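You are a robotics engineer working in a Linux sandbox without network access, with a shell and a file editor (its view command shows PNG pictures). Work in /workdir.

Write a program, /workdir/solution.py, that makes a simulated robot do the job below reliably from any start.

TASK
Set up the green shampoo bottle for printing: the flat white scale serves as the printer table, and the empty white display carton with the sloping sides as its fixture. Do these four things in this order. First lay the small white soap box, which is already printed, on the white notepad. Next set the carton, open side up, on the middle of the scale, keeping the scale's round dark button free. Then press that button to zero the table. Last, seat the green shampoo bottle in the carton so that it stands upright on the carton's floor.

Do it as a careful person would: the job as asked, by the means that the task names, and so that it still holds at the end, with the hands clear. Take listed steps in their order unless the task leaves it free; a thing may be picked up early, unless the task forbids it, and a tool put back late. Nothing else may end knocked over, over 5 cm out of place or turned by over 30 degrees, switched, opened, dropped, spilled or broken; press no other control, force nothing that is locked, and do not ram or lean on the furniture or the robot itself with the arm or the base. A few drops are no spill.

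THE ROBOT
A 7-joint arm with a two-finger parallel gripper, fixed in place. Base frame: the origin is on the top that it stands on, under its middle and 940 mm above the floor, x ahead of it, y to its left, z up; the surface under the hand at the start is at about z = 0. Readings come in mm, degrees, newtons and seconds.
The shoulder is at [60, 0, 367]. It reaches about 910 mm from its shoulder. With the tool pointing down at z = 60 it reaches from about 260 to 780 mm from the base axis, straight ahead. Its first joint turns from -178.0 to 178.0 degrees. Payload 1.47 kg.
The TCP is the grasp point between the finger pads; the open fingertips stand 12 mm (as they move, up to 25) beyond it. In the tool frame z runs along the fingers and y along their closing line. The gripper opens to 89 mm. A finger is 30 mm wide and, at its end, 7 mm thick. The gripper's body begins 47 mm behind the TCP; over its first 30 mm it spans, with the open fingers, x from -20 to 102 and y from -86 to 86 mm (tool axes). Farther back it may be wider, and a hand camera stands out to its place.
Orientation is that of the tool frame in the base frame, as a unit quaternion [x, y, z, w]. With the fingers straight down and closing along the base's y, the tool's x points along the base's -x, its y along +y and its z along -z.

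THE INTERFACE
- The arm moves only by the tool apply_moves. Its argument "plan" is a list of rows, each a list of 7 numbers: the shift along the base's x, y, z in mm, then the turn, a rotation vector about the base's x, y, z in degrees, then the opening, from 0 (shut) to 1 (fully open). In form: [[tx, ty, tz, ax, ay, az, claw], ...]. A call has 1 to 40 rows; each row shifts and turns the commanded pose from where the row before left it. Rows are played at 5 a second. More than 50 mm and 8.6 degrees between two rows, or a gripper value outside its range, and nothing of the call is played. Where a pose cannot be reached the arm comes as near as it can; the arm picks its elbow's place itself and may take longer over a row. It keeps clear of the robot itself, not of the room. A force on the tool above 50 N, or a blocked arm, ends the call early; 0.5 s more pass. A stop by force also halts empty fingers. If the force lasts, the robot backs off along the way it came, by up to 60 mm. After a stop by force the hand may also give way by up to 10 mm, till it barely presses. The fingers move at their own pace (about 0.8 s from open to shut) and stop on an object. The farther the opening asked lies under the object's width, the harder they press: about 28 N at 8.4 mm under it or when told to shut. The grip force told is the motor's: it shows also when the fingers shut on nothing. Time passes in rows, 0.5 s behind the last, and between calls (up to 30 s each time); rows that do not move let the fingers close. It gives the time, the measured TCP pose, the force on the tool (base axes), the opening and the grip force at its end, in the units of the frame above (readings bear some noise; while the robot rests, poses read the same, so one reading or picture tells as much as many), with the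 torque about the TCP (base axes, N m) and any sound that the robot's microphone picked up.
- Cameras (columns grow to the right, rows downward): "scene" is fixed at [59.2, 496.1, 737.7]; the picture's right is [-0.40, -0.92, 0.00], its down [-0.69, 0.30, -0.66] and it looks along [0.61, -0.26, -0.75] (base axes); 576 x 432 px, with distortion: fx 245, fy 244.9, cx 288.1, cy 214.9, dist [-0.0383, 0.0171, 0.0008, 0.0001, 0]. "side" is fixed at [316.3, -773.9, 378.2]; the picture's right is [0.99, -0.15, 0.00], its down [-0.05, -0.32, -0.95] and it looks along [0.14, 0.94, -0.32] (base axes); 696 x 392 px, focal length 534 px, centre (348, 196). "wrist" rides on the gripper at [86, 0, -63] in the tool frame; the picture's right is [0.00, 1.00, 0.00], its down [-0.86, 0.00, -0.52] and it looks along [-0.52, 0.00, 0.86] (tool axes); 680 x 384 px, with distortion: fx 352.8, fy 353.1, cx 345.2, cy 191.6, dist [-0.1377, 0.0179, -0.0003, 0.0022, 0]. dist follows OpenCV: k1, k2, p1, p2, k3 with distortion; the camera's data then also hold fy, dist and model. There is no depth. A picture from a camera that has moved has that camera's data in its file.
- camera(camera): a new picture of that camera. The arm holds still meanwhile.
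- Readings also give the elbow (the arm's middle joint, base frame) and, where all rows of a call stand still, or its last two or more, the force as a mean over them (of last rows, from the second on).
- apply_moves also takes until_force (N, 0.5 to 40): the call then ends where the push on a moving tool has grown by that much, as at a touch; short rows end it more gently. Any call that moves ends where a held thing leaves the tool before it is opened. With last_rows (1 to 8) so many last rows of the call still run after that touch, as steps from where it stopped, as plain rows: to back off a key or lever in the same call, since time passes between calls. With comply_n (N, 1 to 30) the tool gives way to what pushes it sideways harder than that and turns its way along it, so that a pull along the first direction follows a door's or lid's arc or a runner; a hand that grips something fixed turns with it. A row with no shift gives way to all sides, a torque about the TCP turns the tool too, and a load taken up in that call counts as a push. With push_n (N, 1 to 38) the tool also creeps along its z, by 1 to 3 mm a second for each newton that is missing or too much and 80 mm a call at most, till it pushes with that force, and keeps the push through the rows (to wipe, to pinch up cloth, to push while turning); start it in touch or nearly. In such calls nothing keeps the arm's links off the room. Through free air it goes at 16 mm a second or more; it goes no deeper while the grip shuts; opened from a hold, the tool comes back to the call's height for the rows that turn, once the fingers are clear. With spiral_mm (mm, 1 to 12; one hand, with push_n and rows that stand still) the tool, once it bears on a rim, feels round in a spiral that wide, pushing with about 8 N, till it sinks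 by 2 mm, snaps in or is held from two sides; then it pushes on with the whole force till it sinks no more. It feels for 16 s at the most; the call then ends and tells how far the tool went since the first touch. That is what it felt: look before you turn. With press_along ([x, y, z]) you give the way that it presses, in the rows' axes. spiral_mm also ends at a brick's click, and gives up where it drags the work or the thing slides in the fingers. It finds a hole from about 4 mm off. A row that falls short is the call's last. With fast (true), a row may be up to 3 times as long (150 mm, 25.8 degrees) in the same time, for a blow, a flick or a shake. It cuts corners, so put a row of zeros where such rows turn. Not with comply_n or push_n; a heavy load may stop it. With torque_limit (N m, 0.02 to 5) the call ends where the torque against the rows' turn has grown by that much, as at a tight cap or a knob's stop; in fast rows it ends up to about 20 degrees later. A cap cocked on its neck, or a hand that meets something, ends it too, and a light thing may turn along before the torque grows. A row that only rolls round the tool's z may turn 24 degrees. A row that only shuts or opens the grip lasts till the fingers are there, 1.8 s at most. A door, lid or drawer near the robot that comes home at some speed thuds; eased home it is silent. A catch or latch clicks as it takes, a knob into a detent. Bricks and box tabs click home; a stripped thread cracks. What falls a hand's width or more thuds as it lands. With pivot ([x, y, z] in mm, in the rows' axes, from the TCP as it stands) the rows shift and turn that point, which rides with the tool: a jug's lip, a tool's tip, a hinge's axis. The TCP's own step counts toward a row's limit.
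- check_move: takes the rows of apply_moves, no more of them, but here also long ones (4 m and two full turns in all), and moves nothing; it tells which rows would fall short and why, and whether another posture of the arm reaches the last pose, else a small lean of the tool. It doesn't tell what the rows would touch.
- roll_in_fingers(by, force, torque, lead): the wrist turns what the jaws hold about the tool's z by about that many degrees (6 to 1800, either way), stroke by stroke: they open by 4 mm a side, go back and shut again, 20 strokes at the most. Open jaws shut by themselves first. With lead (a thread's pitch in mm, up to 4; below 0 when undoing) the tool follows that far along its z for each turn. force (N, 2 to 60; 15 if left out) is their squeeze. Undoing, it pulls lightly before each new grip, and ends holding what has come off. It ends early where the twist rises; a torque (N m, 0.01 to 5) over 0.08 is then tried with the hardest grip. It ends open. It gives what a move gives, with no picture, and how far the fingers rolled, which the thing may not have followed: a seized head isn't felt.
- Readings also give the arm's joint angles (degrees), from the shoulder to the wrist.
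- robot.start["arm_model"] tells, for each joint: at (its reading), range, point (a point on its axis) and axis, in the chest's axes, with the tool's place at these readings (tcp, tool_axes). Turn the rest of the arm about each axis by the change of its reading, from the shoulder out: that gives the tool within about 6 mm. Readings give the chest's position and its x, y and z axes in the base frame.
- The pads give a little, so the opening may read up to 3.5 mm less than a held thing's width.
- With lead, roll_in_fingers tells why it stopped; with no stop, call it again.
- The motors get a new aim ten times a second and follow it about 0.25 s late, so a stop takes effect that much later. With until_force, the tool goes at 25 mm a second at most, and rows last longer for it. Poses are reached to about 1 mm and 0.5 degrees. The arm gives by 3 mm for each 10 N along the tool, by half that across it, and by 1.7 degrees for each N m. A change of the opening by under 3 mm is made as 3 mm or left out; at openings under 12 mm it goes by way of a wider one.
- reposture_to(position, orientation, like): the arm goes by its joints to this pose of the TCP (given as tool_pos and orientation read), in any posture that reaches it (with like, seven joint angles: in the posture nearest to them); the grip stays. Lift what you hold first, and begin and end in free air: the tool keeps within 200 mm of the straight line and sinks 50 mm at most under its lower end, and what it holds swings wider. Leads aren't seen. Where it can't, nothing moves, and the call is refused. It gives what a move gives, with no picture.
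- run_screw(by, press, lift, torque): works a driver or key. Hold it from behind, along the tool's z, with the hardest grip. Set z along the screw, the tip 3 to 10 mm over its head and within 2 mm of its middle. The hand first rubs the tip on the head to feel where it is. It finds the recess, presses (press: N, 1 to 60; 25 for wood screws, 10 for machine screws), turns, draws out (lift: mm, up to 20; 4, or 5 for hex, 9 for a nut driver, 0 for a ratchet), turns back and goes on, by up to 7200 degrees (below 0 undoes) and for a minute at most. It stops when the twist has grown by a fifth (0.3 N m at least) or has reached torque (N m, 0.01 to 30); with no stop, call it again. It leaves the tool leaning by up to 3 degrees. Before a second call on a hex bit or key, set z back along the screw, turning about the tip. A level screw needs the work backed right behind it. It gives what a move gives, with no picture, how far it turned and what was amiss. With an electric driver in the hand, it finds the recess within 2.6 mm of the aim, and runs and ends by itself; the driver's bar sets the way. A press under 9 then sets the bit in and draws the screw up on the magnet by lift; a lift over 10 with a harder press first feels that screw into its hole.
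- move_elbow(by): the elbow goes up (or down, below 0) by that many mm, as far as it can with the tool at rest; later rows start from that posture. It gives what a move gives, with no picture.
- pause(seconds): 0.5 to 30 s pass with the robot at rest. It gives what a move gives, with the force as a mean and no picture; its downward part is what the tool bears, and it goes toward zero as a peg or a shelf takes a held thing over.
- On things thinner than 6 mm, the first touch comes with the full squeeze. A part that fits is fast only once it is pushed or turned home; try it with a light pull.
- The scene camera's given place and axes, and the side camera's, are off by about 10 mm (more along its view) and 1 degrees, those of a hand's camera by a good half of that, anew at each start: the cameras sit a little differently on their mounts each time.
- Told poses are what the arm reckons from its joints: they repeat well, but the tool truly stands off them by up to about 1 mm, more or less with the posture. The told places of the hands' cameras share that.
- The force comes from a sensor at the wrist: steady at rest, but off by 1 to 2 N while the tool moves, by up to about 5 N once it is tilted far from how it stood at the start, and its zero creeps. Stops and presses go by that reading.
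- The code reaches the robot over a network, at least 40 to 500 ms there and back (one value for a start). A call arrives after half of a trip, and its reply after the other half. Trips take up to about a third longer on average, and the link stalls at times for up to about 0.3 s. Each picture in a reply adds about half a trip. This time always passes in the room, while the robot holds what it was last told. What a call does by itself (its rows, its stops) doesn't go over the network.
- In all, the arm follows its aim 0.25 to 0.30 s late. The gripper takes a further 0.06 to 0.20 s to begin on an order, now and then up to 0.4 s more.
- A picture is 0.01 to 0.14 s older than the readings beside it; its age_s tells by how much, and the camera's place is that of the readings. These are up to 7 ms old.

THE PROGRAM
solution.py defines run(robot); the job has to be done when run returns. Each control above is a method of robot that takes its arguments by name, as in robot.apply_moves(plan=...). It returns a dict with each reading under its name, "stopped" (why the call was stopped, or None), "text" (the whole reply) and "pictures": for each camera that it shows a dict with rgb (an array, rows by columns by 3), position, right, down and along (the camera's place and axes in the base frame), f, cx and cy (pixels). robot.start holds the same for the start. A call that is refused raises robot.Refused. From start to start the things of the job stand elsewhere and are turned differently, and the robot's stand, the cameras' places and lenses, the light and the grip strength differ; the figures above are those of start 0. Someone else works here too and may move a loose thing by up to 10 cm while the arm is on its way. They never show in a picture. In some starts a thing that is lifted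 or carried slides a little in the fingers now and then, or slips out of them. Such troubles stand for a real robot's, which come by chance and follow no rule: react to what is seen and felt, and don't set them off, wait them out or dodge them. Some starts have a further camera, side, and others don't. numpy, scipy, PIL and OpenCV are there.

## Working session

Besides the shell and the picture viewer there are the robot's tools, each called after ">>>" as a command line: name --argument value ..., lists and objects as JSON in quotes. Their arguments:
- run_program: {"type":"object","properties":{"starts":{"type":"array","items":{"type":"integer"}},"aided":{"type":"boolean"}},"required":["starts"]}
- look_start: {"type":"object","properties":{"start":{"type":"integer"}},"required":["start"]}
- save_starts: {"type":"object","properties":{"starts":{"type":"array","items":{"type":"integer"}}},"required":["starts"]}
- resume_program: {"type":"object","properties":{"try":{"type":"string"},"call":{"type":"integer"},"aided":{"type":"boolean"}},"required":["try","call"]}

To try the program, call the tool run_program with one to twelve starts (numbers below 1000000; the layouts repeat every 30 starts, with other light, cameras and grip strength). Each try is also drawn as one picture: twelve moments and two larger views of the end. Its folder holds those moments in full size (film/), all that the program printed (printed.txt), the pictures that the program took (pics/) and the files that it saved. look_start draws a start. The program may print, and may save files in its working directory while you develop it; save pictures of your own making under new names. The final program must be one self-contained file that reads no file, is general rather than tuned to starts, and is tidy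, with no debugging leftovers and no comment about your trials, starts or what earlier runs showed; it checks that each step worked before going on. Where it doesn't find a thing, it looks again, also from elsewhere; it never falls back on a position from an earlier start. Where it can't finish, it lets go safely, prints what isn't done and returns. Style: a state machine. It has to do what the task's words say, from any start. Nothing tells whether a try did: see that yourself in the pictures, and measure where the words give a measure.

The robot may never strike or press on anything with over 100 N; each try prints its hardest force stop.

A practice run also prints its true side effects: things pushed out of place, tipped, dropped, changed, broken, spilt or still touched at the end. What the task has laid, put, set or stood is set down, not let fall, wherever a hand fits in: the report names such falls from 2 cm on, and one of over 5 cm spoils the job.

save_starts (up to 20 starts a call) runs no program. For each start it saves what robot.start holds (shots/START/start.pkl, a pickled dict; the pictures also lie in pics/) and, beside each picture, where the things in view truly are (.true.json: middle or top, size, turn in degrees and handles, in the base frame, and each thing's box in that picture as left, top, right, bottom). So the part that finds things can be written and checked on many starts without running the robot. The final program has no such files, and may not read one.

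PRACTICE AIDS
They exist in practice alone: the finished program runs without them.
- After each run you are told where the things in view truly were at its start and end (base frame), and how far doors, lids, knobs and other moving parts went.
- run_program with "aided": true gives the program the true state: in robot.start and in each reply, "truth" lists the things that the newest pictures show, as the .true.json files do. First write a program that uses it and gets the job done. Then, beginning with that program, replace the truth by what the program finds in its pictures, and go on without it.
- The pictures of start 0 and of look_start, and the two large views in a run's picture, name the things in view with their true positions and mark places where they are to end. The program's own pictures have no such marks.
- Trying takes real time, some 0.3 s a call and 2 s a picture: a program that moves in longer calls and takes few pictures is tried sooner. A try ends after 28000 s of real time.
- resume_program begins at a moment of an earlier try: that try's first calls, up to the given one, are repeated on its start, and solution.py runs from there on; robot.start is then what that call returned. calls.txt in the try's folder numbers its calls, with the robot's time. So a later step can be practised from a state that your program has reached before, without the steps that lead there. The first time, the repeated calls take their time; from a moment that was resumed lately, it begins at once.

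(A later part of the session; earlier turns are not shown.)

```bash
cd /workdir; ls; ls parts dev runs; wc -l parts/* dev/aided_job.py; cat parts/1_head.py parts/2_shapes.py
```

```text
dev
parts
pics
runs
shots
solution.py
start0
dev:
aided_job.py
fix0.npy
kin0.py
m1.png
m2.png
mont.py
sheet.py
summ.py
t1.py
t2.py
t3.py
t4.py
t5.py
tr.py
vis0.py

parts:
1_head.py
2_shapes.py
3_arm.py
5_plan.py

runs:
002_start0
003_start0
004_start0
005_start0
006_start1
006_start10
006_start2
006_start3
006_start5
006_start6
  118 parts/1_head.py
  110 parts/2_shapes.py
  210 parts/3_arm.py
  213 parts/5_plan.py
  101 dev/aided_job.py
  752 total
"""Set up the shampoo bottle for printing.

Soap box onto the notepad, carton onto the scale, zero the scale, bottle into the carton.
Things are found by fitting their shapes to pictures of the wrist camera, and every move is
simulated against a model of what was seen before it is made. Units: mm, degrees, newtons.
"""
from dataclasses import dataclass
from enum import Enum, auto

import cv2
import numpy as np
from scipy.ndimage import map_coordinates, maximum_filter1d
from scipy.optimize import least_squares
from scipy.spatial.transform import Rotation


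class Setback(Exception):
    """A step did not go as meant; the state machine decides what follows."""


# ---------------------------------------------------------------- geometry

def frame(position=(0, 0, 0), yaw=0.0, pitch=0.0, roll=0.0):
    pose = np.eye(4)
    pose[:3, :3] = Rotation.from_euler("ZYX", [yaw, pitch, roll], degrees=True).as_matrix()
    pose[:3, 3] = position
    return pose


def hand(position, heading, tilt=0.0):
    """Tool pose with the camera side toward `heading`, the fingers leaning that way by `tilt`."""
    return frame(position, heading, -tilt, 180.0)


def shifted(pose, by):
    moved = pose.copy()
    moved[..., :3, 3] += by
    return moved


def transform(pose, points):
    """Points (n, 3) in the frame of one pose, or of each of many."""
    return np.asarray(points, float) @ np.swapaxes(pose[..., :3, :3], -1, -2) + pose[..., None, :3, 3]


def local(pose, points):
    return (np.asarray(points, float) - pose[:3, 3]) @ pose[:3, :3]


def bearing(vector):
    return np.degrees(np.arctan2(vector[..., 1], vector[..., 0]))


def wrap(angle):
    return (angle + 180.0) % 360.0 - 180.0


def unit(vector):
    return vector / np.maximum(np.linalg.norm(vector, axis=-1, keepdims=True), 1e-9)


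def step_between(a, b):
    """Shift and rotation vector, in base axes, from pose a to pose b."""
    turn = Rotation.from_matrix(b[:3, :3] @ a[:3, :3].T).as_rotvec(degrees=True)
    return b[:3, 3] - a[:3, 3], turn


def apart(a, b):
    """Distance and angle between two poses."""
    return tuple(float(np.linalg.norm(part)) for part in step_between(a, b))


def resample(poses, mm, degrees):
    """The way through `poses` in even steps no longer than mm and degrees, without its start."""
    spans = [max(d / mm, a / degrees, 1e-6) for d, a in map(apart, poses[:-1], poses[1:])]
    marks = np.r_[0.0, np.cumsum(spans)]
    way = []
    for mark in np.linspace(0.0, marks[-1], int(np.ceil(marks[-1])) + 1)[1:]:
        i = min(np.searchsorted(marks, mark) - 1, len(spans) - 1)
        share = (mark - marks[i]) / spans[i]
        shift, turn = step_between(poses[i], poses[i + 1])
        pose = shifted(poses[i], share * shift)
        pose[:3, :3] = Rotation.from_rotvec(share * turn, degrees=True).as_matrix() @ pose[:3, :3]
        way.append(pose)
    return np.array(way)


@dataclass
class Box:
    """A solid: an oriented box, grown by `radius` on every side."""
    pose: np.ndarray
    half: np.ndarray
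    radius: float = 0.0

    @classmethod
    def between(cls, low, high, radius=0.0):
        low, high = np.array(low, float), np.array(high, float)
        return cls(frame((low + high) / 2), (high - low) / 2 - radius, radius)

    def placed(self, pose, margin=0.0):
        return Box(pose @ self.pose, self.half, self.radius + margin)

    def distance(self, points):
        beyond = np.abs(local(self.pose, points)) - self.half
        outside = np.linalg.norm(np.maximum(beyond, 0.0), axis=-1)
        return outside + np.minimum(beyond.max(axis=-1), 0.0) - self.radius

    def hides(self, eye, points, slack=5.0):
        """Which points lie more than `slack` behind this solid, as seen from `eye`."""
        start = local(self.pose, eye)
        ray = local(self.pose, points) - start
        length = np.linalg.norm(ray, axis=-1)
        ray = np.where(np.abs(ray) < 1e-6, 1e-6, ray) / length[..., None]
        half = self.half + 0.8 * self.radius
        one, other = (-half - start) / ray, (half - start) / ray
        enter, leave = np.minimum(one, other).max(axis=-1), np.maximum(one, other).min(axis=-1)
        return (enter < leave) & (leave > 0) & (enter < length - slack)


# ---------------------------------------------------------------- the things

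class Shape:
    """A kind of thing, in its own frame: the origin under its middle, z up."""
    name = ""
    size = (0.0, 0.0, 0.0)
    wariness = 4.0          # extra room that the arm leaves round it
    solids = ()

    def __str__(self):
        return self.name

    def corners(self):
        x, y, z = self.size
        return np.array([(i * x / 2, j * y / 2, k * z) for k in (0, 1) for i in (-1, 1) for j in (-1, 1)])

    def middle(self, pose):
        return transform(pose, [(0, 0, self.size[2] / 2)])[0]


def block(size, radius=0.0):
    return Box.between((-size[0] / 2, -size[1] / 2, 0), (size[0] / 2, size[1] / 2, size[2]), radius)


@dataclass
class Grasp:
    """A way to hold a thing: the tool's pose in the thing's frame."""
    pose: np.ndarray
    width: float
    opening: float
    cost: float


def pinch(tip, heading, tilt, width, opening, cost=0.0):
    """A grasp whose fingers reach down as far as the point `tip`."""
    lean = np.radians(tilt)
    above = tip_length(width) * np.cos(lean) + FINGER_HALF_WIDTH * abs(np.sin(lean))
    return Grasp(hand(np.add(tip, (0, 0, above)), heading, tilt), width, opening, cost + 0.2 * abs(tilt))


class Scale(Shape):
    name, size, wariness = "scale", (170.0, 220.0, 18.0), 0.0
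    solids = (block(size),)
    pan = (0.0, 18.0, 18.0)
    button, button_radius = (55.0, -86.0, 21.0), 8.8
    display, display_size = (0.0, -86.0, 18.0), (61.5, 23.5)


class Notepad(Shape):
    name, size, wariness = "notepad", (105.0, 148.0, 6.0), 0.0
    solids = (block(size),)


class Soap(Shape):
    name, size = "soap box", (92.0, 62.0, 34.0)
    solids = (block(size),)
    balls = np.array([(x, y, z, 8) for x in (-38, -13, 13, 38) for y in (-23, 0, 23) for z in (8, 26)], float)

    def grasps(self):
        return [pinch((0, 0, 7), heading, tilt, 62.0, FULL_OPENING)
                for heading in (0, 180) for tilt in (0, -15, 15, -30, 30, -45, 45)]


class Carton(Shape):
    name, size = "carton", (122.0, 182.0, 95.0)
    floor = 3.0
    rim = ((-90.0, -60.0, 56.0, 90.0), (18.0, 22.0, 94.0, 94.0))     # a side wall's height along y

    def __init__(self):
        self.solids = [Box.between((-61, -91, 0), (61, 91, self.floor)),
                       Box.between((-61, 88, 0), (61, 91, 96)), Box.between((-61, -91, 0), (61, -88, 18))]
        for x in (-59.5, 59.5):
            slope = frame((x, -60, 22), roll=31.8)
            self.solids += [Box.between((x - 1.5, -91, 0), (x + 1.5, 91, 20)),
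                            Box.between((x - 1.5, 56, 0), (x + 1.5, 91, 94)),
                            Box.between((-1.5, 0, -24), (1.5, 136, 0)).placed(slope),
                            Box.between((-1.5, 72, -62), (1.5, 136, 0)).placed(slope)]
        spots = [(x, y) for x in (-55, 55) for y in np.linspace(-85, 85, 8)]
        spots += [(x, y) for x in (-33, -11, 11, 33) for y in (-85, 85)]
        self.balls = np.array([(x, y, z, 7) for x, y in spots
                               for z in np.linspace(7, np.interp(y, *self.rim) - 6, 3)])

    def grasps(self):
        walls = [((x, 89.5, 62), (0, 180), abs(x) / 10) for x in (0, -25, 25)]
        walls += [((x, y, z), (-90, 90), cost) for x in (-59.5, 59.5) for y, z, cost in ((62, 60, 1), (25, 44, 2))]
        return [pinch(tip, heading, tilt, 3.0, 40.0, cost) for tip, headings, cost in walls
                for heading in headings for tilt in (0, -15, 15, -30, 30, -45, 45)]


class Bottle(Shape):
    name, size, wariness = "shampoo bottle", (58.0, 45.0, 182.0), 8.0
    solids = (Box.between((-29, -29, -20), (29, 29, 146), 26.0), Box.between((-12, -12, 120), (12, 12, 184), 9.0))
    balls = np.array([(x, y, 9, 9) for x, y in ((20, 0), (-20, 0), (0, 20), (0, -20), (14, 14), (-14, 14),
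                                                (14, -14), (-14, -14))]
                     + [(0, 0, z, 29) for z in (30, 52, 74, 96, 118)], float)

    def grasps(self):
        return [pinch((0, 0, 151), heading, tilt, 24.0, 64.0, 10.0 * (tilt < 0))
                for heading in range(0, 360, 15) for tilt in (0, 15, 30, 45, 60, 70, -15, -30, -45)]


class Sprayer(Shape):
    """The tall spray bottle. It is looked for only so that the arm keeps away from it."""
    name, size, wariness = "spray bottle", (112.0, 112.0, 272.0), 10.0
    solids = (Box.between((-56, -56, -40), (56, 56, 285), 35.0),)


SCALE, NOTEPAD, SOAP, CARTON, BOTTLE, SPRAYER = Scale(), Notepad(), Soap(), Carton(), Bottle(), Sprayer()
```

```bash
cd /workdir; cat parts/3_arm.py
```

```text
# ---------------------------------------------------------------- the arm and the room

FULL_OPENING = 89.0
FINGER_HALF_WIDTH = 15.0
PANEL_HEIGHT = 390.0
COUNTER = Box.between((-2000, -2000, -100), (2000, 2000, 0))
STAND = [Box.between((-142, -130, 60), (142, 220, 102)),
         Box.between((-125, -125, -125), (125, 125, 125), 125.0),
         Box.between((-5, -65, 0), (125, 65, 430), 65.0),
         Box.between((-135, 140, 0), (-75, 200, 1100), 30.0)]


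def tip_length(opening):
    """How far the fingertips stand beyond the TCP; they swing on links."""
    return np.sqrt(55.0 ** 2 - (opening / 2 - 8.6) ** 2) - 29.7


def hand_balls(opening):
    """Balls (x, y, z, radius) in the tool frame that cover the hand."""
    tip, inner = tip_length(opening), opening / 2
    half = [(x, inner + 3.5, tip - back, 4) for x in (-11, 0, 11) for back in (4, 14, 24)]
    half += [(x, inner + 8, tip - back, 8) for x in (-8, 8) for back in (24, 38)]
    half += [(x, inner + 13, tip - 52, 12) for x in (-8, 8)] + [(x, 40, -57, 14) for x in (-14, 14)]
    half += [(0, inner + 28, tip - 65, 15), (0, 44 + opening / 3, -48 - opening / 4, 14),
             (0, 28, -72, 27), (0, 20, -105, 36), (0, 15, -140, 40)]
    middle = [(0, 0, -72, 27), (0, 0, -175, 48), (0, 0, -240, 50),
              (-44, 0, -100, 30), (88, 0, -78, 25), (55, 0, -108, 14)]
    return np.array(half + [(x, -y, z, r) for x, y, z, r in half] + middle, float)


def placed_balls(poses, balls):
    centres = transform(poses, balls[:, :3])
    return np.concatenate([centres, np.broadcast_to(balls[:, 3:], centres.shape[:-1] + (1,))], axis=-1)


def clearance(balls, solids):
    """The least gap between each set of balls (..., n, 4) and the solids."""
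    gaps = [(solid.distance(balls[..., :3]) - balls[..., 3]).min(axis=-1) for solid in solids]
    return np.min(gaps, axis=0)


class Arm:
    """Kinematics from the robot's own arm model, for many postures at a time."""

    def __init__(self, start):
        model, chest = start["arm_model"], np.array(start["chest position"])
        self.home, self.limits = np.array(model["at"]), np.array(model["range"])
        self.points, self.axes = np.array(model["point"]) + chest, unit(np.array(model["axis"]))
        self.tool = frame(np.array(model["tcp"]) + chest)
        self.tool[:3, :3] = Rotation.from_matrix(np.array(model["tool_axes"]).T).as_matrix()
        self.base = self.points[0] * (1, 1, 0)

    def forward(self, joints):
        """Tool poses, and a point on and the direction of each joint's axis."""
        chain, points, axes = np.tile(np.eye(4), (len(joints), 1, 1)), [], []
        for point, axis, angle in zip(self.points, self.axes, (joints - self.home).T):
            turn = chain[:, :3, :3]
            points.append(turn @ point + chain[:, :3, 3])
            axes.append(turn @ axis)
            turn = turn @ Rotation.from_rotvec(angle[:, None] * axis, degrees=True).as_matrix()
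            chain[:, :3, :3], chain[:, :3, 3] = turn, points[-1] - turn @ point
        return chain @ self.tool, np.stack(points, axis=1), np.stack(axes, axis=1)

    def _approach(self, joints, goals, free, rounds):
        """Least joint motion toward the goals, which is how the controller moves."""
        for _ in range(rounds):
            poses, points, axes = self.forward(joints)
            turn = Rotation.from_matrix(goals[:, :3, :3] @ poses[:, :3, :3].transpose(0, 2, 1))
            error = np.c_[(goals[:, :3, 3] - poses[:, :3, 3]) / 300, turn.as_rotvec()]
            effect = np.concatenate([np.cross(axes, poses[:, None, :3, 3] - points) / 300, axes], axis=2)
            effect = effect * np.array(free)[:, None]
            square = effect.transpose(0, 2, 1) @ effect + 2e-4 * np.eye(6)
            change = (effect @ np.linalg.solve(square, error[..., None]))[..., 0]
            joints = joints + np.degrees(change / np.maximum(1, np.abs(change).max(axis=1) / 0.35)[:, None])
        return joints, np.abs(error).max(axis=1) < 0.006

    def posture(self, poses):
        """Elbow-up postures for the poses, and how many degrees each has to spare (< 0: no good)."""
        joints = np.tile([0.0, 10, 0, 100, 0, 60, 0], (len(poses), 1))
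        joints[:, 0] = bearing(poses[:, :3, 3] - 247 * poses[:, :3, 2] - self.base)
        joints[:, 6] = wrap(joints[:, 0] - bearing(poses[:, :3, 1]) - 90)
        joints, reached = self._approach(joints, poses, (1, 1, 0, 1, 1, 1, 1), 25)
        joints[:, 6] = wrap(joints[:, 6])
        return joints, np.where(reached, self.spare(joints), -99.0)

    def track(self, joints, poses):
        """The postures that the controller passes through along the poses, and their spare."""
        joints, way, spare = np.array([joints], float), [], []
        for pose in poses:
            joints, reached = self._approach(joints, pose[None], (1,) * 7, 3)
            way.append(joints[0])
            spare.append(self.spare(joints)[0] if reached[0] else -99.0)
        return np.array(way), np.array(spare)

    def spare(self, joints):
        """Degrees left to the joints' ends, to a stretched elbow and to a straight wrist."""
        low, high = self.limits[:, 0] + 2.0, self.limits[:, 1] - 2.0
        low[3], low[5] = 30.0, 8.0
        return np.minimum(joints - low, high - joints).min(axis=-1)

    def link_balls(self, joints):
        """Balls that cover the forearm and the wrist."""
        _, points, axes = self.forward(joints)
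        elbow, wrist, side = points[:, 3], points[:, 4], axes[:, 5]
        balls = [(elbow, 85), (0.65 * elbow + 0.35 * wrist, 70), (0.3 * elbow + 0.7 * wrist, 70),
                 (wrist, 55), (wrist + 60 * side, 50), (wrist - 60 * side, 50)]
        return np.stack([np.c_[centre, np.full(len(joints), r)] for centre, r in balls], axis=1)


class Room:
    """What has been seen so far: the pose of each thing and of the counter's back panel."""

    def __init__(self):
        self.poses = {}
        self.panel = None

    def __getitem__(self, shape):
        return self.poses[shape]

    def things(self, but=(), margin=0.0):
        return [solid.placed(pose, margin * shape.wariness)
                for shape, pose in self.poses.items() if shape not in but for solid in shape.solids]

    def walls(self):
        if self.panel is None:
            return []
        return [Box.between((0, -2000, -100), (500, 2000, PANEL_HEIGHT + 15)).placed(self.panel, 6.0)]

    def obstacles(self, but=()):
        return self.things(but, margin=1.0) + self.walls() + STAND


class Mover:
    """Drives the arm along poses and keeps count of where it was told to be."""

    def __init__(self, robot):
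        self.robot, self.reading = robot, robot.start
        self.aim = self.pose
        self.grip = self.opening

    @property
    def pose(self):
        pose = frame(self.reading["tool_pos"])
        pose[:3, :3] = Rotation.from_quat(self.reading["orientation"]).as_matrix()
        return pose

    @property
    def joints(self):
        return np.array(self.reading["joint angles"], float)

    @property
    def opening(self):
        return float(np.clip(self.reading["opening"], 0.0, FULL_OPENING))

    def _rows(self, poses):
        claw = float(self.grip / FULL_OPENING)
        return [[*map(float, np.concatenate(step_between(a, b))), claw]
                for a, b in zip([self.aim, *poses[:-1]], poses)]

    def allows(self, poses):
        """Whether the controller would go through the poses without falling short."""
        way = resample([self.aim, *poses], 30.0, 8.0)
        way = way[np.unique(np.linspace(0, len(way) - 1, 40).round().astype(int))]
        return "fall short" not in self.robot.check_move(plan=self._rows(way))["text"]

    def follow(self, poses, mm=40.0, degrees=7.0, **options):
        """Go through the poses at mm and degrees a row. Returns why it stopped early, or None."""
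        way = [*resample([self.aim, *poses], mm, degrees), poses[-1]]
        for first in range(0, len(way), 40):
            part = way[first:first + 40]
            self.reading = self.robot.apply_moves(plan=self._rows(part), **options)
            distance, angle = apart(self.pose, part[-1])
            if self.reading["stopped"] or distance > 8.0 or angle > 4.0:
                self.aim = self.pose
                return self.reading["stopped"] or "the arm fell short"
            self.aim = part[-1]
        return None

    def go(self, poses, **options):
        stopped = self.follow(poses, **options)
        if stopped:
            raise Setback(stopped)

        self.grip = opening
        self.reading = self.robot.apply_moves(plan=self._rows([self.aim, self.aim]))
        if self.reading["stopped"]:
            self.aim = self.pose

    def take_posture(self, joints):
        """Bring the arm to the posture nearest to `joints` that keeps the tool where it is."""
        try:
            self.reading = self.robot.reposture_to(
                position=self.aim[:3, 3].tolist(), like=joints.tolist(),
                orientation=Rotation.from_matrix(self.aim[:3, :3]).as_quat().tolist())
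        except self.robot.Refused:
            self.raise_elbow()
        if self.reading["stopped"]:
            self.aim = self.pose

    def raise_elbow(self):
        try:
            self.reading = self.robot.move_elbow(by=200)
        except self.robot.Refused:
            pass

    def picture(self):
        return self.robot.camera(camera="wrist")["pictures"]["wrist"]
```

```bash
cd /workdir; cat parts/5_plan.py; cat dev/aided_job.py
```

```text
# ---------------------------------------------------------------- planning

SIGHT = unit(np.array([0.0, -0.13, 1.0]))   # camera frame: the middle of what the fingers leave free
CARRY_HEIGHT = 42.0     # a carried thing's underside: low, yet above the flat things on a counter


@dataclass
class Transfer:
    """How one thing gets to its place."""
    shape: Shape
    grasp: Grasp
    goal: np.ndarray


class Planner:
    """Chooses viewpoints, grasps and ways by simulating them in the room."""

    def __init__(self, arm, room, camera):
        self.arm, self.room, self.camera = arm, room, camera

    def gaps(self, poses, joints, opening, but=()):
        """The least gap that the hand and the arm leave at each pose."""
        obstacles = self.room.obstacles(but)
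        links = clearance(self.arm.link_balls(joints), self.room.things(but, 1.0) + self.room.walls() + [COUNTER])
        return np.minimum(clearance(placed_balls(poses, hand_balls(opening)), obstacles), links)

    def rate(self, poses, opening, but=(), least=4.0, wanted=25.0):
        """Postures for the poses and what each costs in closeness and strain (inf: no good)."""
        joints, spare = self.arm.posture(poses)
        gaps = self.gaps(poses, joints, opening, but)
        cost = 1.5 * np.maximum(wanted - gaps, 0) + 0.7 * np.maximum(20 - spare, 0) + 0.04 * np.abs(joints[:, 4])
        return joints, np.where((spare >= 0) & (gaps >= least), cost, np.inf)

    def simulate(self, joints, poses, opening, but=()):
        """The last posture and the gaps along the poses; gaps are -inf where the arm can't follow."""
        way = resample(poses, 20.0, 5.0)
        postures, spare = self.arm.track(joints, way)
        able = spare >= min(0.0, self.arm.spare(joints)) - 3.0
        return postures[-1], np.where(able, self.gaps(way, postures, opening, but), -np.inf)

    def drawn_in(self, pose, height):
        """The pose raised to `height` and brought toward the base, where there is room to turn."""
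        outward = (pose[:3, 3] - self.arm.base) * (1, 1, 0)
        radius, rise = np.linalg.norm(outward), max(height - pose[2, 3], 0.0)
        change = max(340 - radius, 0.0) - min(max(radius - 430, 0.0), 1.2 * rise)
        return shifted(pose, change * outward / radius + (0, 0, rise))

    def free_way(self, start, joints, goal, opening):
        """A way for the empty hand, as direct as the room allows."""
        ends = np.array([start, goal])
        end_gaps = self.gaps(ends, np.array([joints, self.arm.posture(ends)[0][1]]), opening)
        wanted, best = min(35.0, end_gaps.min() - 3.0), (-np.inf, None)
        ways = [[goal]] if apart(start, goal)[1] < 40 else []
        for height in (None, 260, 340, 420, 500):
            first, last = (start, goal) if height is None else (self.drawn_in(start, height),
                                                                self.drawn_in(goal, height))
            (target,), (spare,) = self.arm.posture(last[None])
            if spare > -10:
                begin = self.arm.track(joints, resample([start, first], 20.0, 5.0))[0][-1]
                ways.append([first, *self.arm.forward(np.linspace(begin, target, 16)[1:-1])[0], last, goal])
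        for way in ways:
            gap = self.simulate(joints, [start, *way], opening)[1].min()
            if gap >= wanted:
                return way
            best = max(best, (gap, way), key=lambda pair: pair[0])
        if best[0] < min(8.0, wanted - 2.0):
            raise Setback("no clear way for the arm")
        return best[1]

    def viewpoints(self, joints, target, distance, avoid=(), slant=15.0, but=()):
        """Tool poses that show `target`, the best first; views along `avoid` are passed over."""
        sight = self.camera[:3, :3] @ SIGHT
        poses, costs = [], []
        for heading in range(0, 360, 15):
            for tilt in (-15, 0, 12, 24, 36, 48, 60, 72):
                for stretch in (1.0, 1.25, 1.6):
                    pose = hand((0, 0, 0), heading, tilt)
                    ray = pose[:3, :3] @ sight
                    pose[:3, 3] = target - stretch * distance * ray - pose[:3, :3] @ self.camera[:3, 3]
                    alike = sum(max(0.0, 30 - np.degrees(np.arccos(min(ray @ old, 1.0)))) for old in avoid)
                    poses.append(pose)
                    costs.append(0.7 * abs(np.degrees(np.arccos(-ray[2])) - slant) + 60 * (stretch - 1) + 2 * alike)
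        poses = np.array(poses)
        postures, strain = self.rate(poses, FULL_OPENING, least=25.0, wanted=60.0)
        costs = np.array(costs) + 0.5 * strain + 0.12 * np.abs(postures - joints).max(axis=1)
        chosen = np.argsort(costs)[:40]
        around = target + np.array([(0, 0, 0), (45, 0, 0), (-45, 0, 0), (0, 45, 0), (0, -45, 0)])
        solids = self.room.things(but) + STAND
        for i in chosen:
            eye = (poses[i] @ self.camera)[:3, 3]
            costs[i] += 25 * np.any([solid.hides(eye, around, 20.0) for solid in solids], axis=0).sum()
        return [poses[i] for i in sorted(chosen, key=costs.__getitem__)[:8] if np.isfinite(costs[i])]

    def way_out(self, pose, joints, opening, subject, but=(), distance=125.0):
        """A way from `pose` out into free air that keeps the point `subject` in view, or None."""
        back, up, ahead = -pose[:3, 2], np.array([0.0, 0.0, 1.0]), unit(pose[:3, 0] * (1, 1, 0))
        outward = unit((pose[:3, 3] - self.arm.base) * (1, 1, 0))
        away = -outward if self.room.panel is None else -self.room.panel[:3, 0]
        clear = shifted(pose, 48 * unit(back + up))
        options = []
        for lean in (0 * up, 0.8 * outward, 1.8 * outward, -0.8 * outward, 0.8 * away):
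            for reach in (-1.0, -0.5, 0.0, 0.5, 1.0, 2.0):
                hover = shifted(clear, (distance - 48) * unit(up + reach * ahead + lean))
                sight = unit(local(hover @ self.camera, subject)) @ SIGHT
                options.append((max(np.degrees(np.arccos(min(sight, 1.0))) - 5, 0) + 4 * abs(reach)
                                + 6 * np.linalg.norm(lean), hover))
        hovers = np.array([hover for _, hover in options])
        costs = np.array([cost for cost, _ in options]) + 0.5 * self.rate(hovers, opening, least=8.0, wanted=30.0)[1]
        for i in np.argsort(costs)[:8]:
            way = [pose, clear, hovers[i]]
            if (np.isfinite(costs[i]) and self.simulate(joints, way, opening, but)[1].min() >= 1.0
                    and self.simulate(joints, way, opening)[1][-4:].min() >= 1.0):
                return way[1:]
        return None

    def carry_way(self, shape, held, start, joints, end, opening):
        """The lowest clear way of the tool from `start` to just above `end`, with the last posture.

        `held` is the thing's pose in the tool frame."""
        (final,), _ = self.arm.posture(end[None])
        turn = bearing(end[:3, 1]) - bearing(start[:3, 1])
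        begin = self.arm.posture(start[None])[0][0]
        expected = (final[0] - begin[0]) - (final[6] - begin[6])
        turn = expected + wrap(turn - expected)
        pitch = Rotation.from_matrix((frame(yaw=turn) @ start)[:3, :3].T @ end[:3, :3]).as_rotvec()
        load = placed_balls(held, shape.balls)
        balls, obstacles = np.r_[hand_balls(opening), load], self.room.obstacles(but=(shape,))
        flat = [NOTEPAD, SCALE, shape]
        ends = clearance(placed_balls(shifted(np.array([start, end]), (0, 0, 14)), balls), self.room.obstacles(flat))
        wanted = np.clip(ends.min() - 2.0, 2.0, 10.0)
        shares = np.linspace(0.0, 1.0, 31)
        line = (end @ held)[:3, 3] - (start @ held)[:3, 3]
        across = unit(np.cross(line, (0, 0, 1.0)))
        lifts = CARRY_HEIGHT + np.arange(0.0, 190.0, 12.0)
        ways = []
        for bulge in (0, 45, -45, 90, -90, 140, -140):
            for early, late in ((0.2, 0.85), (0.5, 1.0), (0.0, 0.5)):
                way = []
                for share in shares:
                    done = np.clip((share - early) / (late - early), 0.0, 1.0)
                    pose = frame(yaw=done * turn) @ start
                    pose[:3, :3] = pose[:3, :3] @ Rotation.from_rotvec(done * pitch).as_matrix()
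                    spot = (start @ held)[:3, 3] + share * line + bulge * np.sin(np.pi * share) * across
                    way.append(shifted(pose, spot - (pose @ held)[:3, 3]))
                way = np.array(way)
                lowest = (placed_balls(way, load) @ (0, 0, 1, -1)).min(axis=1)
                heights = np.full(len(way), np.inf)
                for lift in lifts:
                    open_yet = np.isinf(heights)
                    if open_yet.any():
                        tried = shifted(way[open_yet], np.outer(lift - lowest[open_yet], (0, 0, 1)))
                        free = clearance(placed_balls(tried, balls), obstacles) >= wanted
                        heights[np.flatnonzero(open_yet)[free]] = lift
                if np.isfinite(heights).all():
                    heights = maximum_filter1d(heights, 3)
                    ramp = 14.0 * np.abs(np.arange(len(way))[:, None] - np.arange(len(way)))
                    heights = (heights - ramp).max(axis=1)
                    way = shifted(way, np.outer(np.maximum(heights - lowest, 0.0), (0, 0, 1)))
                    ways.append((heights.max() + heights.mean() + 0.12 * abs(bulge), way))
        for _, way in sorted(ways, key=lambda pair: pair[0])[:10]:
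            last, gaps = self.simulate(joints, [start, *way, end], opening, but=flat)
            if gaps.min() >= 0.0:
                return list(way), last
        return None, None

    def transfers(self, shape, goals, joints):
        """Workable ways to bring the thing to one of the goals (pose, cost), the best first.

        Each comes with the poses that lead from the grasp out to where the hand waits and looks."""
        grasps = shape.grasps()
        opening, width = grasps[0].opening, grasps[0].width
        relative = np.array([grasp.pose for grasp in grasps])
        picks, pick_cost = self.rate(self.room[shape] @ relative, opening, but=(shape, SCALE, NOTEPAD))
        pick_cost += [grasp.cost for grasp in grasps] + 0.03 * np.abs(picks - joints).max(axis=1)
        usable = [i for i in np.argsort(pick_cost)[:40] if np.isfinite(pick_cost[i])]
        if not usable:
            return
        pairs = [(i, goal, cost) for i in usable for goal, cost in goals]
        drops, costs = self.rate(np.array([goal @ relative[i] for i, goal, _ in pairs]), min(width + 24, opening),
                                 but=(shape, SCALE, NOTEPAD))
        costs += [pick_cost[i] + cost + 0.06 * np.abs(drop - picks[i]).max() for (i, _, cost), drop in zip(pairs, drops)]
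        ways_in = {}
        for k in np.argsort(costs)[:60]:
            i, goal, _ = pairs[k]
            if np.isinf(costs[k]):
                return
            start, end = self.room[shape] @ relative[i], goal @ relative[i]
            if i not in ways_in:
                ways_in[i] = self.way_out(start, picks[i], opening, shape.middle(self.room[shape]),
                                          but=(shape, SCALE, NOTEPAD))
            if ways_in[i] is not None:
                way, _ = self.carry_way(shape, np.linalg.inv(relative[i]), start, picks[i], end, width)
                if way is not None:
                    yield Transfer(shape, grasps[i], goal), ways_in[i]

    def presses(self, joints):
        """Poses of the shut hand that just touch the scale's button, each with its way out."""
        button = transform(self.room[SCALE], [SCALE.button])[0]
        poses, costs = [], []
        for heading in range(0, 360, 15):
            for tilt in (0, -12, 12, -24, 24, 36):
                pose = hand((0, 0, 0), heading, tilt)
                contact = (-12.0 * np.sign(tilt), 0.0, tip_length(0.0))
                poses.append(shifted(pose, button - pose[:3, :3] @ contact))
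                costs.append(abs(tilt) + 8.0 * (tilt != 0))
        postures, strain = self.rate(np.array(poses), 0.0, but=(SCALE,))
        costs = np.array(costs) + strain + 0.05 * np.abs(postures - joints).max(axis=1)
        for i in np.argsort(costs)[:20]:
            way = self.way_out(poses[i], postures[i], 0.0, button, but=(SCALE,)) if np.isfinite(costs[i]) else None
            if way is not None:
                yield poses[i], way


import pickle, time
TRUE={'kitchen scale':SCALE,'returns pad':NOTEPAD,'soap box':SOAP,'display carton':CARTON,'shampoo bottle':BOTTLE,'spray bottle':SPRAYER}
class Dev:
    def __init__(s,robot):
        s.robot=robot; s.m=Mover(robot); s.arm=Arm(robot.start); s.room=Room(); s.shots=[]
        p=robot.start['pictures']['wrist']; c=frame(p['position']); c[:3,:3]=np.array([p['right'],p['down'],p['along']]).T
        s.pl=Planner(s.arm,s.room,np.linalg.inv(s.m.pose)@c); s.raw={}
        s.note(robot.start['truth'])
    def note(s,truth):
        for t in truth:
            if t['name'] in TRUE and 'centre' in t:
                sh=TRUE[t['name']]; old=s.raw.get(sh); s.raw[sh]=t
                if old and (np.abs(np.subtract(old['centre'],t['centre'])).max()>3): print('   [truth]',s.m.reading['time'],sh,old['centre'],old.get('yaw'),'->',t['centre'],t.get('yaw'),t.get('tilt'))
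                if 'yaw' in t and 'foot_top_z' in t: s.room.poses[sh]=frame((*t['centre'][:2],t['foot_top_z'][0]),t['yaw'])
        if s.room.panel is None and SCALE in s.room.poses: s.room.panel=s.room[SCALE]@frame((0,420,0),90)
    def shot(s,tag):
        r=s.robot.camera(camera='wrist'); s.note(r['truth'])
        s.shots.append(dict(tag=tag,pic=r['pictures']['wrist'],truth=r['truth'],known=dict((str(k),v) for k,v in s.raw.items()),read={k:v for k,v in s.m.reading.items() if k not in('pictures','truth')}))
    def log(s,*a): print(s.m.reading['time'],*[str(x).replace('the force on the tool changed by as much as was asked; the commanded pose now lies on the row\'s line, as far along as the tool got','touch') for x in a],s.m.reading['tool_pos'],s.m.joints.round(),'open',s.m.reading['opening'],'F',s.m.reading['wrist_force'])
    def travel(s,goal,opening=FULL_OPENING):
        m=s.m; way=s.pl.free_way(m.aim,m.joints,goal,max(opening,m.opening)); m.grip=opening; m.go(way)
        (q,),_=s.arm.posture(goal[None])
        if np.abs(q-m.joints).max()>25:
            js=np.linspace(m.joints,q,9); g=s.pl.gaps(s.arm.forward(js)[0],js,opening).min()
            if g>20: m.take_posture(q)
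            else: m.raise_elbow(); s.log('raised elbow')
    def look(s,sh,tag,dist,avoid=(),target=None,slant=15):
        t=sh.middle(s.room[sh]) if target is None else target
        for p in s.pl.viewpoints(s.m.joints,t,dist,avoid,slant,but=(sh,)):
            try: s.travel(p)
            except Setback as e: print('look',e); continue
            s.shot(tag); return unit(t-(p@s.pl.camera)[:3,3])
        raise Setback('no view')
    def polar(s,az,r,z): return s.arm.base+(r*np.cos(np.radians(az)),r*np.sin(np.radians(az)),z)
    def survey(s):
        m=s.m; up=shifted(m.aim,(0,0,430-m.aim[2,3])); m.go([up,s.pl.drawn_in(up,520)])
        az=bearing(m.aim[:3,3]-s.arm.base); sg=1 if az<0 else -1
        for a in (-66,-33,0,33,66):
            s.travel(hand(s.polar(a*sg,400,530),a*sg,50)); s.shot('A')
        for a in (62,0,-62):
            s.travel(hand(s.polar(a*sg,360,470),a*sg,16)); s.shot('B')
        s.log('survey')
    def move(s,sh,goals):
        m=s.m
        for attempt in range(4):
            s.look(sh,'look '+sh.name,{SOAP:260,CARTON:340,BOTTLE:340}[sh],slant=30 if sh is BOTTLE else 15)
            t0=time.process_time()
            tr,way=next(s.pl.transfers(sh,goals(),m.joints),(None,None))
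            if tr is None: print('NO PLAN',sh); return False
            was=s.room[sh]; print('plan',sh,round(time.process_time()-t0,1),'s grasp',tr.grasp.pose[:3,3].round(),'tilt',np.degrees(np.arcsin(tr.grasp.pose[2,0])).round())
            s.travel(way[-1],tr.grasp.opening); s.shot('hover '+sh.name)
            if apart(was,s.room[sh])[0]>5: continue
            start=s.room[sh]@tr.grasp.pose
            m.go([way[0]],mm=25); s.shot('near '+sh.name)
            if apart(was,s.room[sh])[0]>5: m.go([way[1]]); continue
            m.go([start],mm=8); s.shot('at '+sh.name)
            if apart(was,s.room[sh])[0]>5: m.go(way); continue
            m.set_grip(0.0); s.log('closed')
            end=tr.goal@tr.grasp.pose
            cw,_=s.pl.carry_way(sh,np.linalg.inv(tr.grasp.pose),m.aim,m.joints,end,tr.grasp.width)
            if cw is None: print('NO CARRY'); m.set_grip(tr.grasp.opening); m.go(way); continue
            print('allows',m.allows(cw+[end]),'heights',[round(p[2,3]-start[2,3]) for p in cw[::3]])
            st=m.follow(cw[:1],mm=12); s.log('lift',st); s.shot('lift '+sh.name)
            if not st: st=m.follow(cw,mm=25,degrees=6); s.log('carry',st); s.shot('carry '+sh.name)
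            if not st:
                st=m.follow([shifted(end,(0,0,14))],mm=5,until_force=4) or m.follow([shifted(end,(0,0,-6))],mm=1.5,until_force=4); s.log('down',st,'dz',(m.pose[2,3]-end[2,3]).round(1)); st=None
            op=min(tr.grasp.width+24,tr.grasp.opening)
            if st: s.shot('lost '+sh.name)
            else: s.room.poses[sh]=tr.goal
            m.set_grip(op)
            w=s.pl.way_out(m.aim,m.joints,op,sh.middle(tr.goal),but=(sh,SCALE,NOTEPAD))
            if w is None: print('NO WAY OUT'); w=[shifted(m.aim,(0,0,60))]
            m.go(w,mm=20); s.shot('out '+sh.name); print('  result',s.raw[sh]['centre'],s.raw[sh].get('tilt'),'goal',tr.goal[:3,3].round())
            if not st: return True
            if s.raw[sh].get('tilt',99)>20: return False
    def soap_goals(s):
        out=[]
        for yaw in range(0,360,15):
            for x,y in ((0,0),(0,16),(0,-16),(10,0),(-10,0)):
                g=frame((x,y,6),yaw); gap=(np.array(NOTEPAD.size[:2])/2-np.abs(transform(g,SOAP.corners())[:,:2])).min()
                if gap>0: out.append((s.room[NOTEPAD]@g,np.hypot(x,y)+max(0,20-gap)))
        return out
    def run(s):
        m=s.m; s.survey()
        d=s.look(SCALE,'scale',330); s.look(SCALE,'scale',330,[d],slant=30)
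        s.look(NOTEPAD,'pad',330)
        if not s.move(SOAP,s.soap_goals): return
        if not s.move(CARTON,lambda:[(s.room[SCALE]@frame(SCALE.pan,y+d),3*abs(d)) for y in (90,-90) for d in (0,10,-10)]): return
        disp=transform(s.room[SCALE],[SCALE.display])[0]
        s.look(SCALE,'placed',330)
        p,way=next(s.pl.presses(m.joints)); s.travel(way[-1],0.0); s.shot('hover button')
        m.go([way[0],shifted(p,(0,0,8))],mm=15); st=m.follow([shifted(p,(0,0,-8))],mm=1.2,until_force=6); s.log('press',st,'dz',(m.pose[2,3]-p[2,3]).round(1))
        m.go([shifted(p,(0,0,8)),*way],mm=15); s.shot('pressed')
        if not s.move(BOTTLE,lambda:[(s.room[CARTON]@frame((0,0,3),y),0) for y in range(0,360,15)]): return
        s.look(SCALE,'final',380,target=CARTON.middle(s.room[CARTON]),slant=25)
def run(robot):
    d=Dev(robot)
    try: d.run()
    except Setback as e: d.log('SETBACK',e)
    finally: pickle.dump(d.shots,open('shots.pkl','wb')); print('.'*3000)
```

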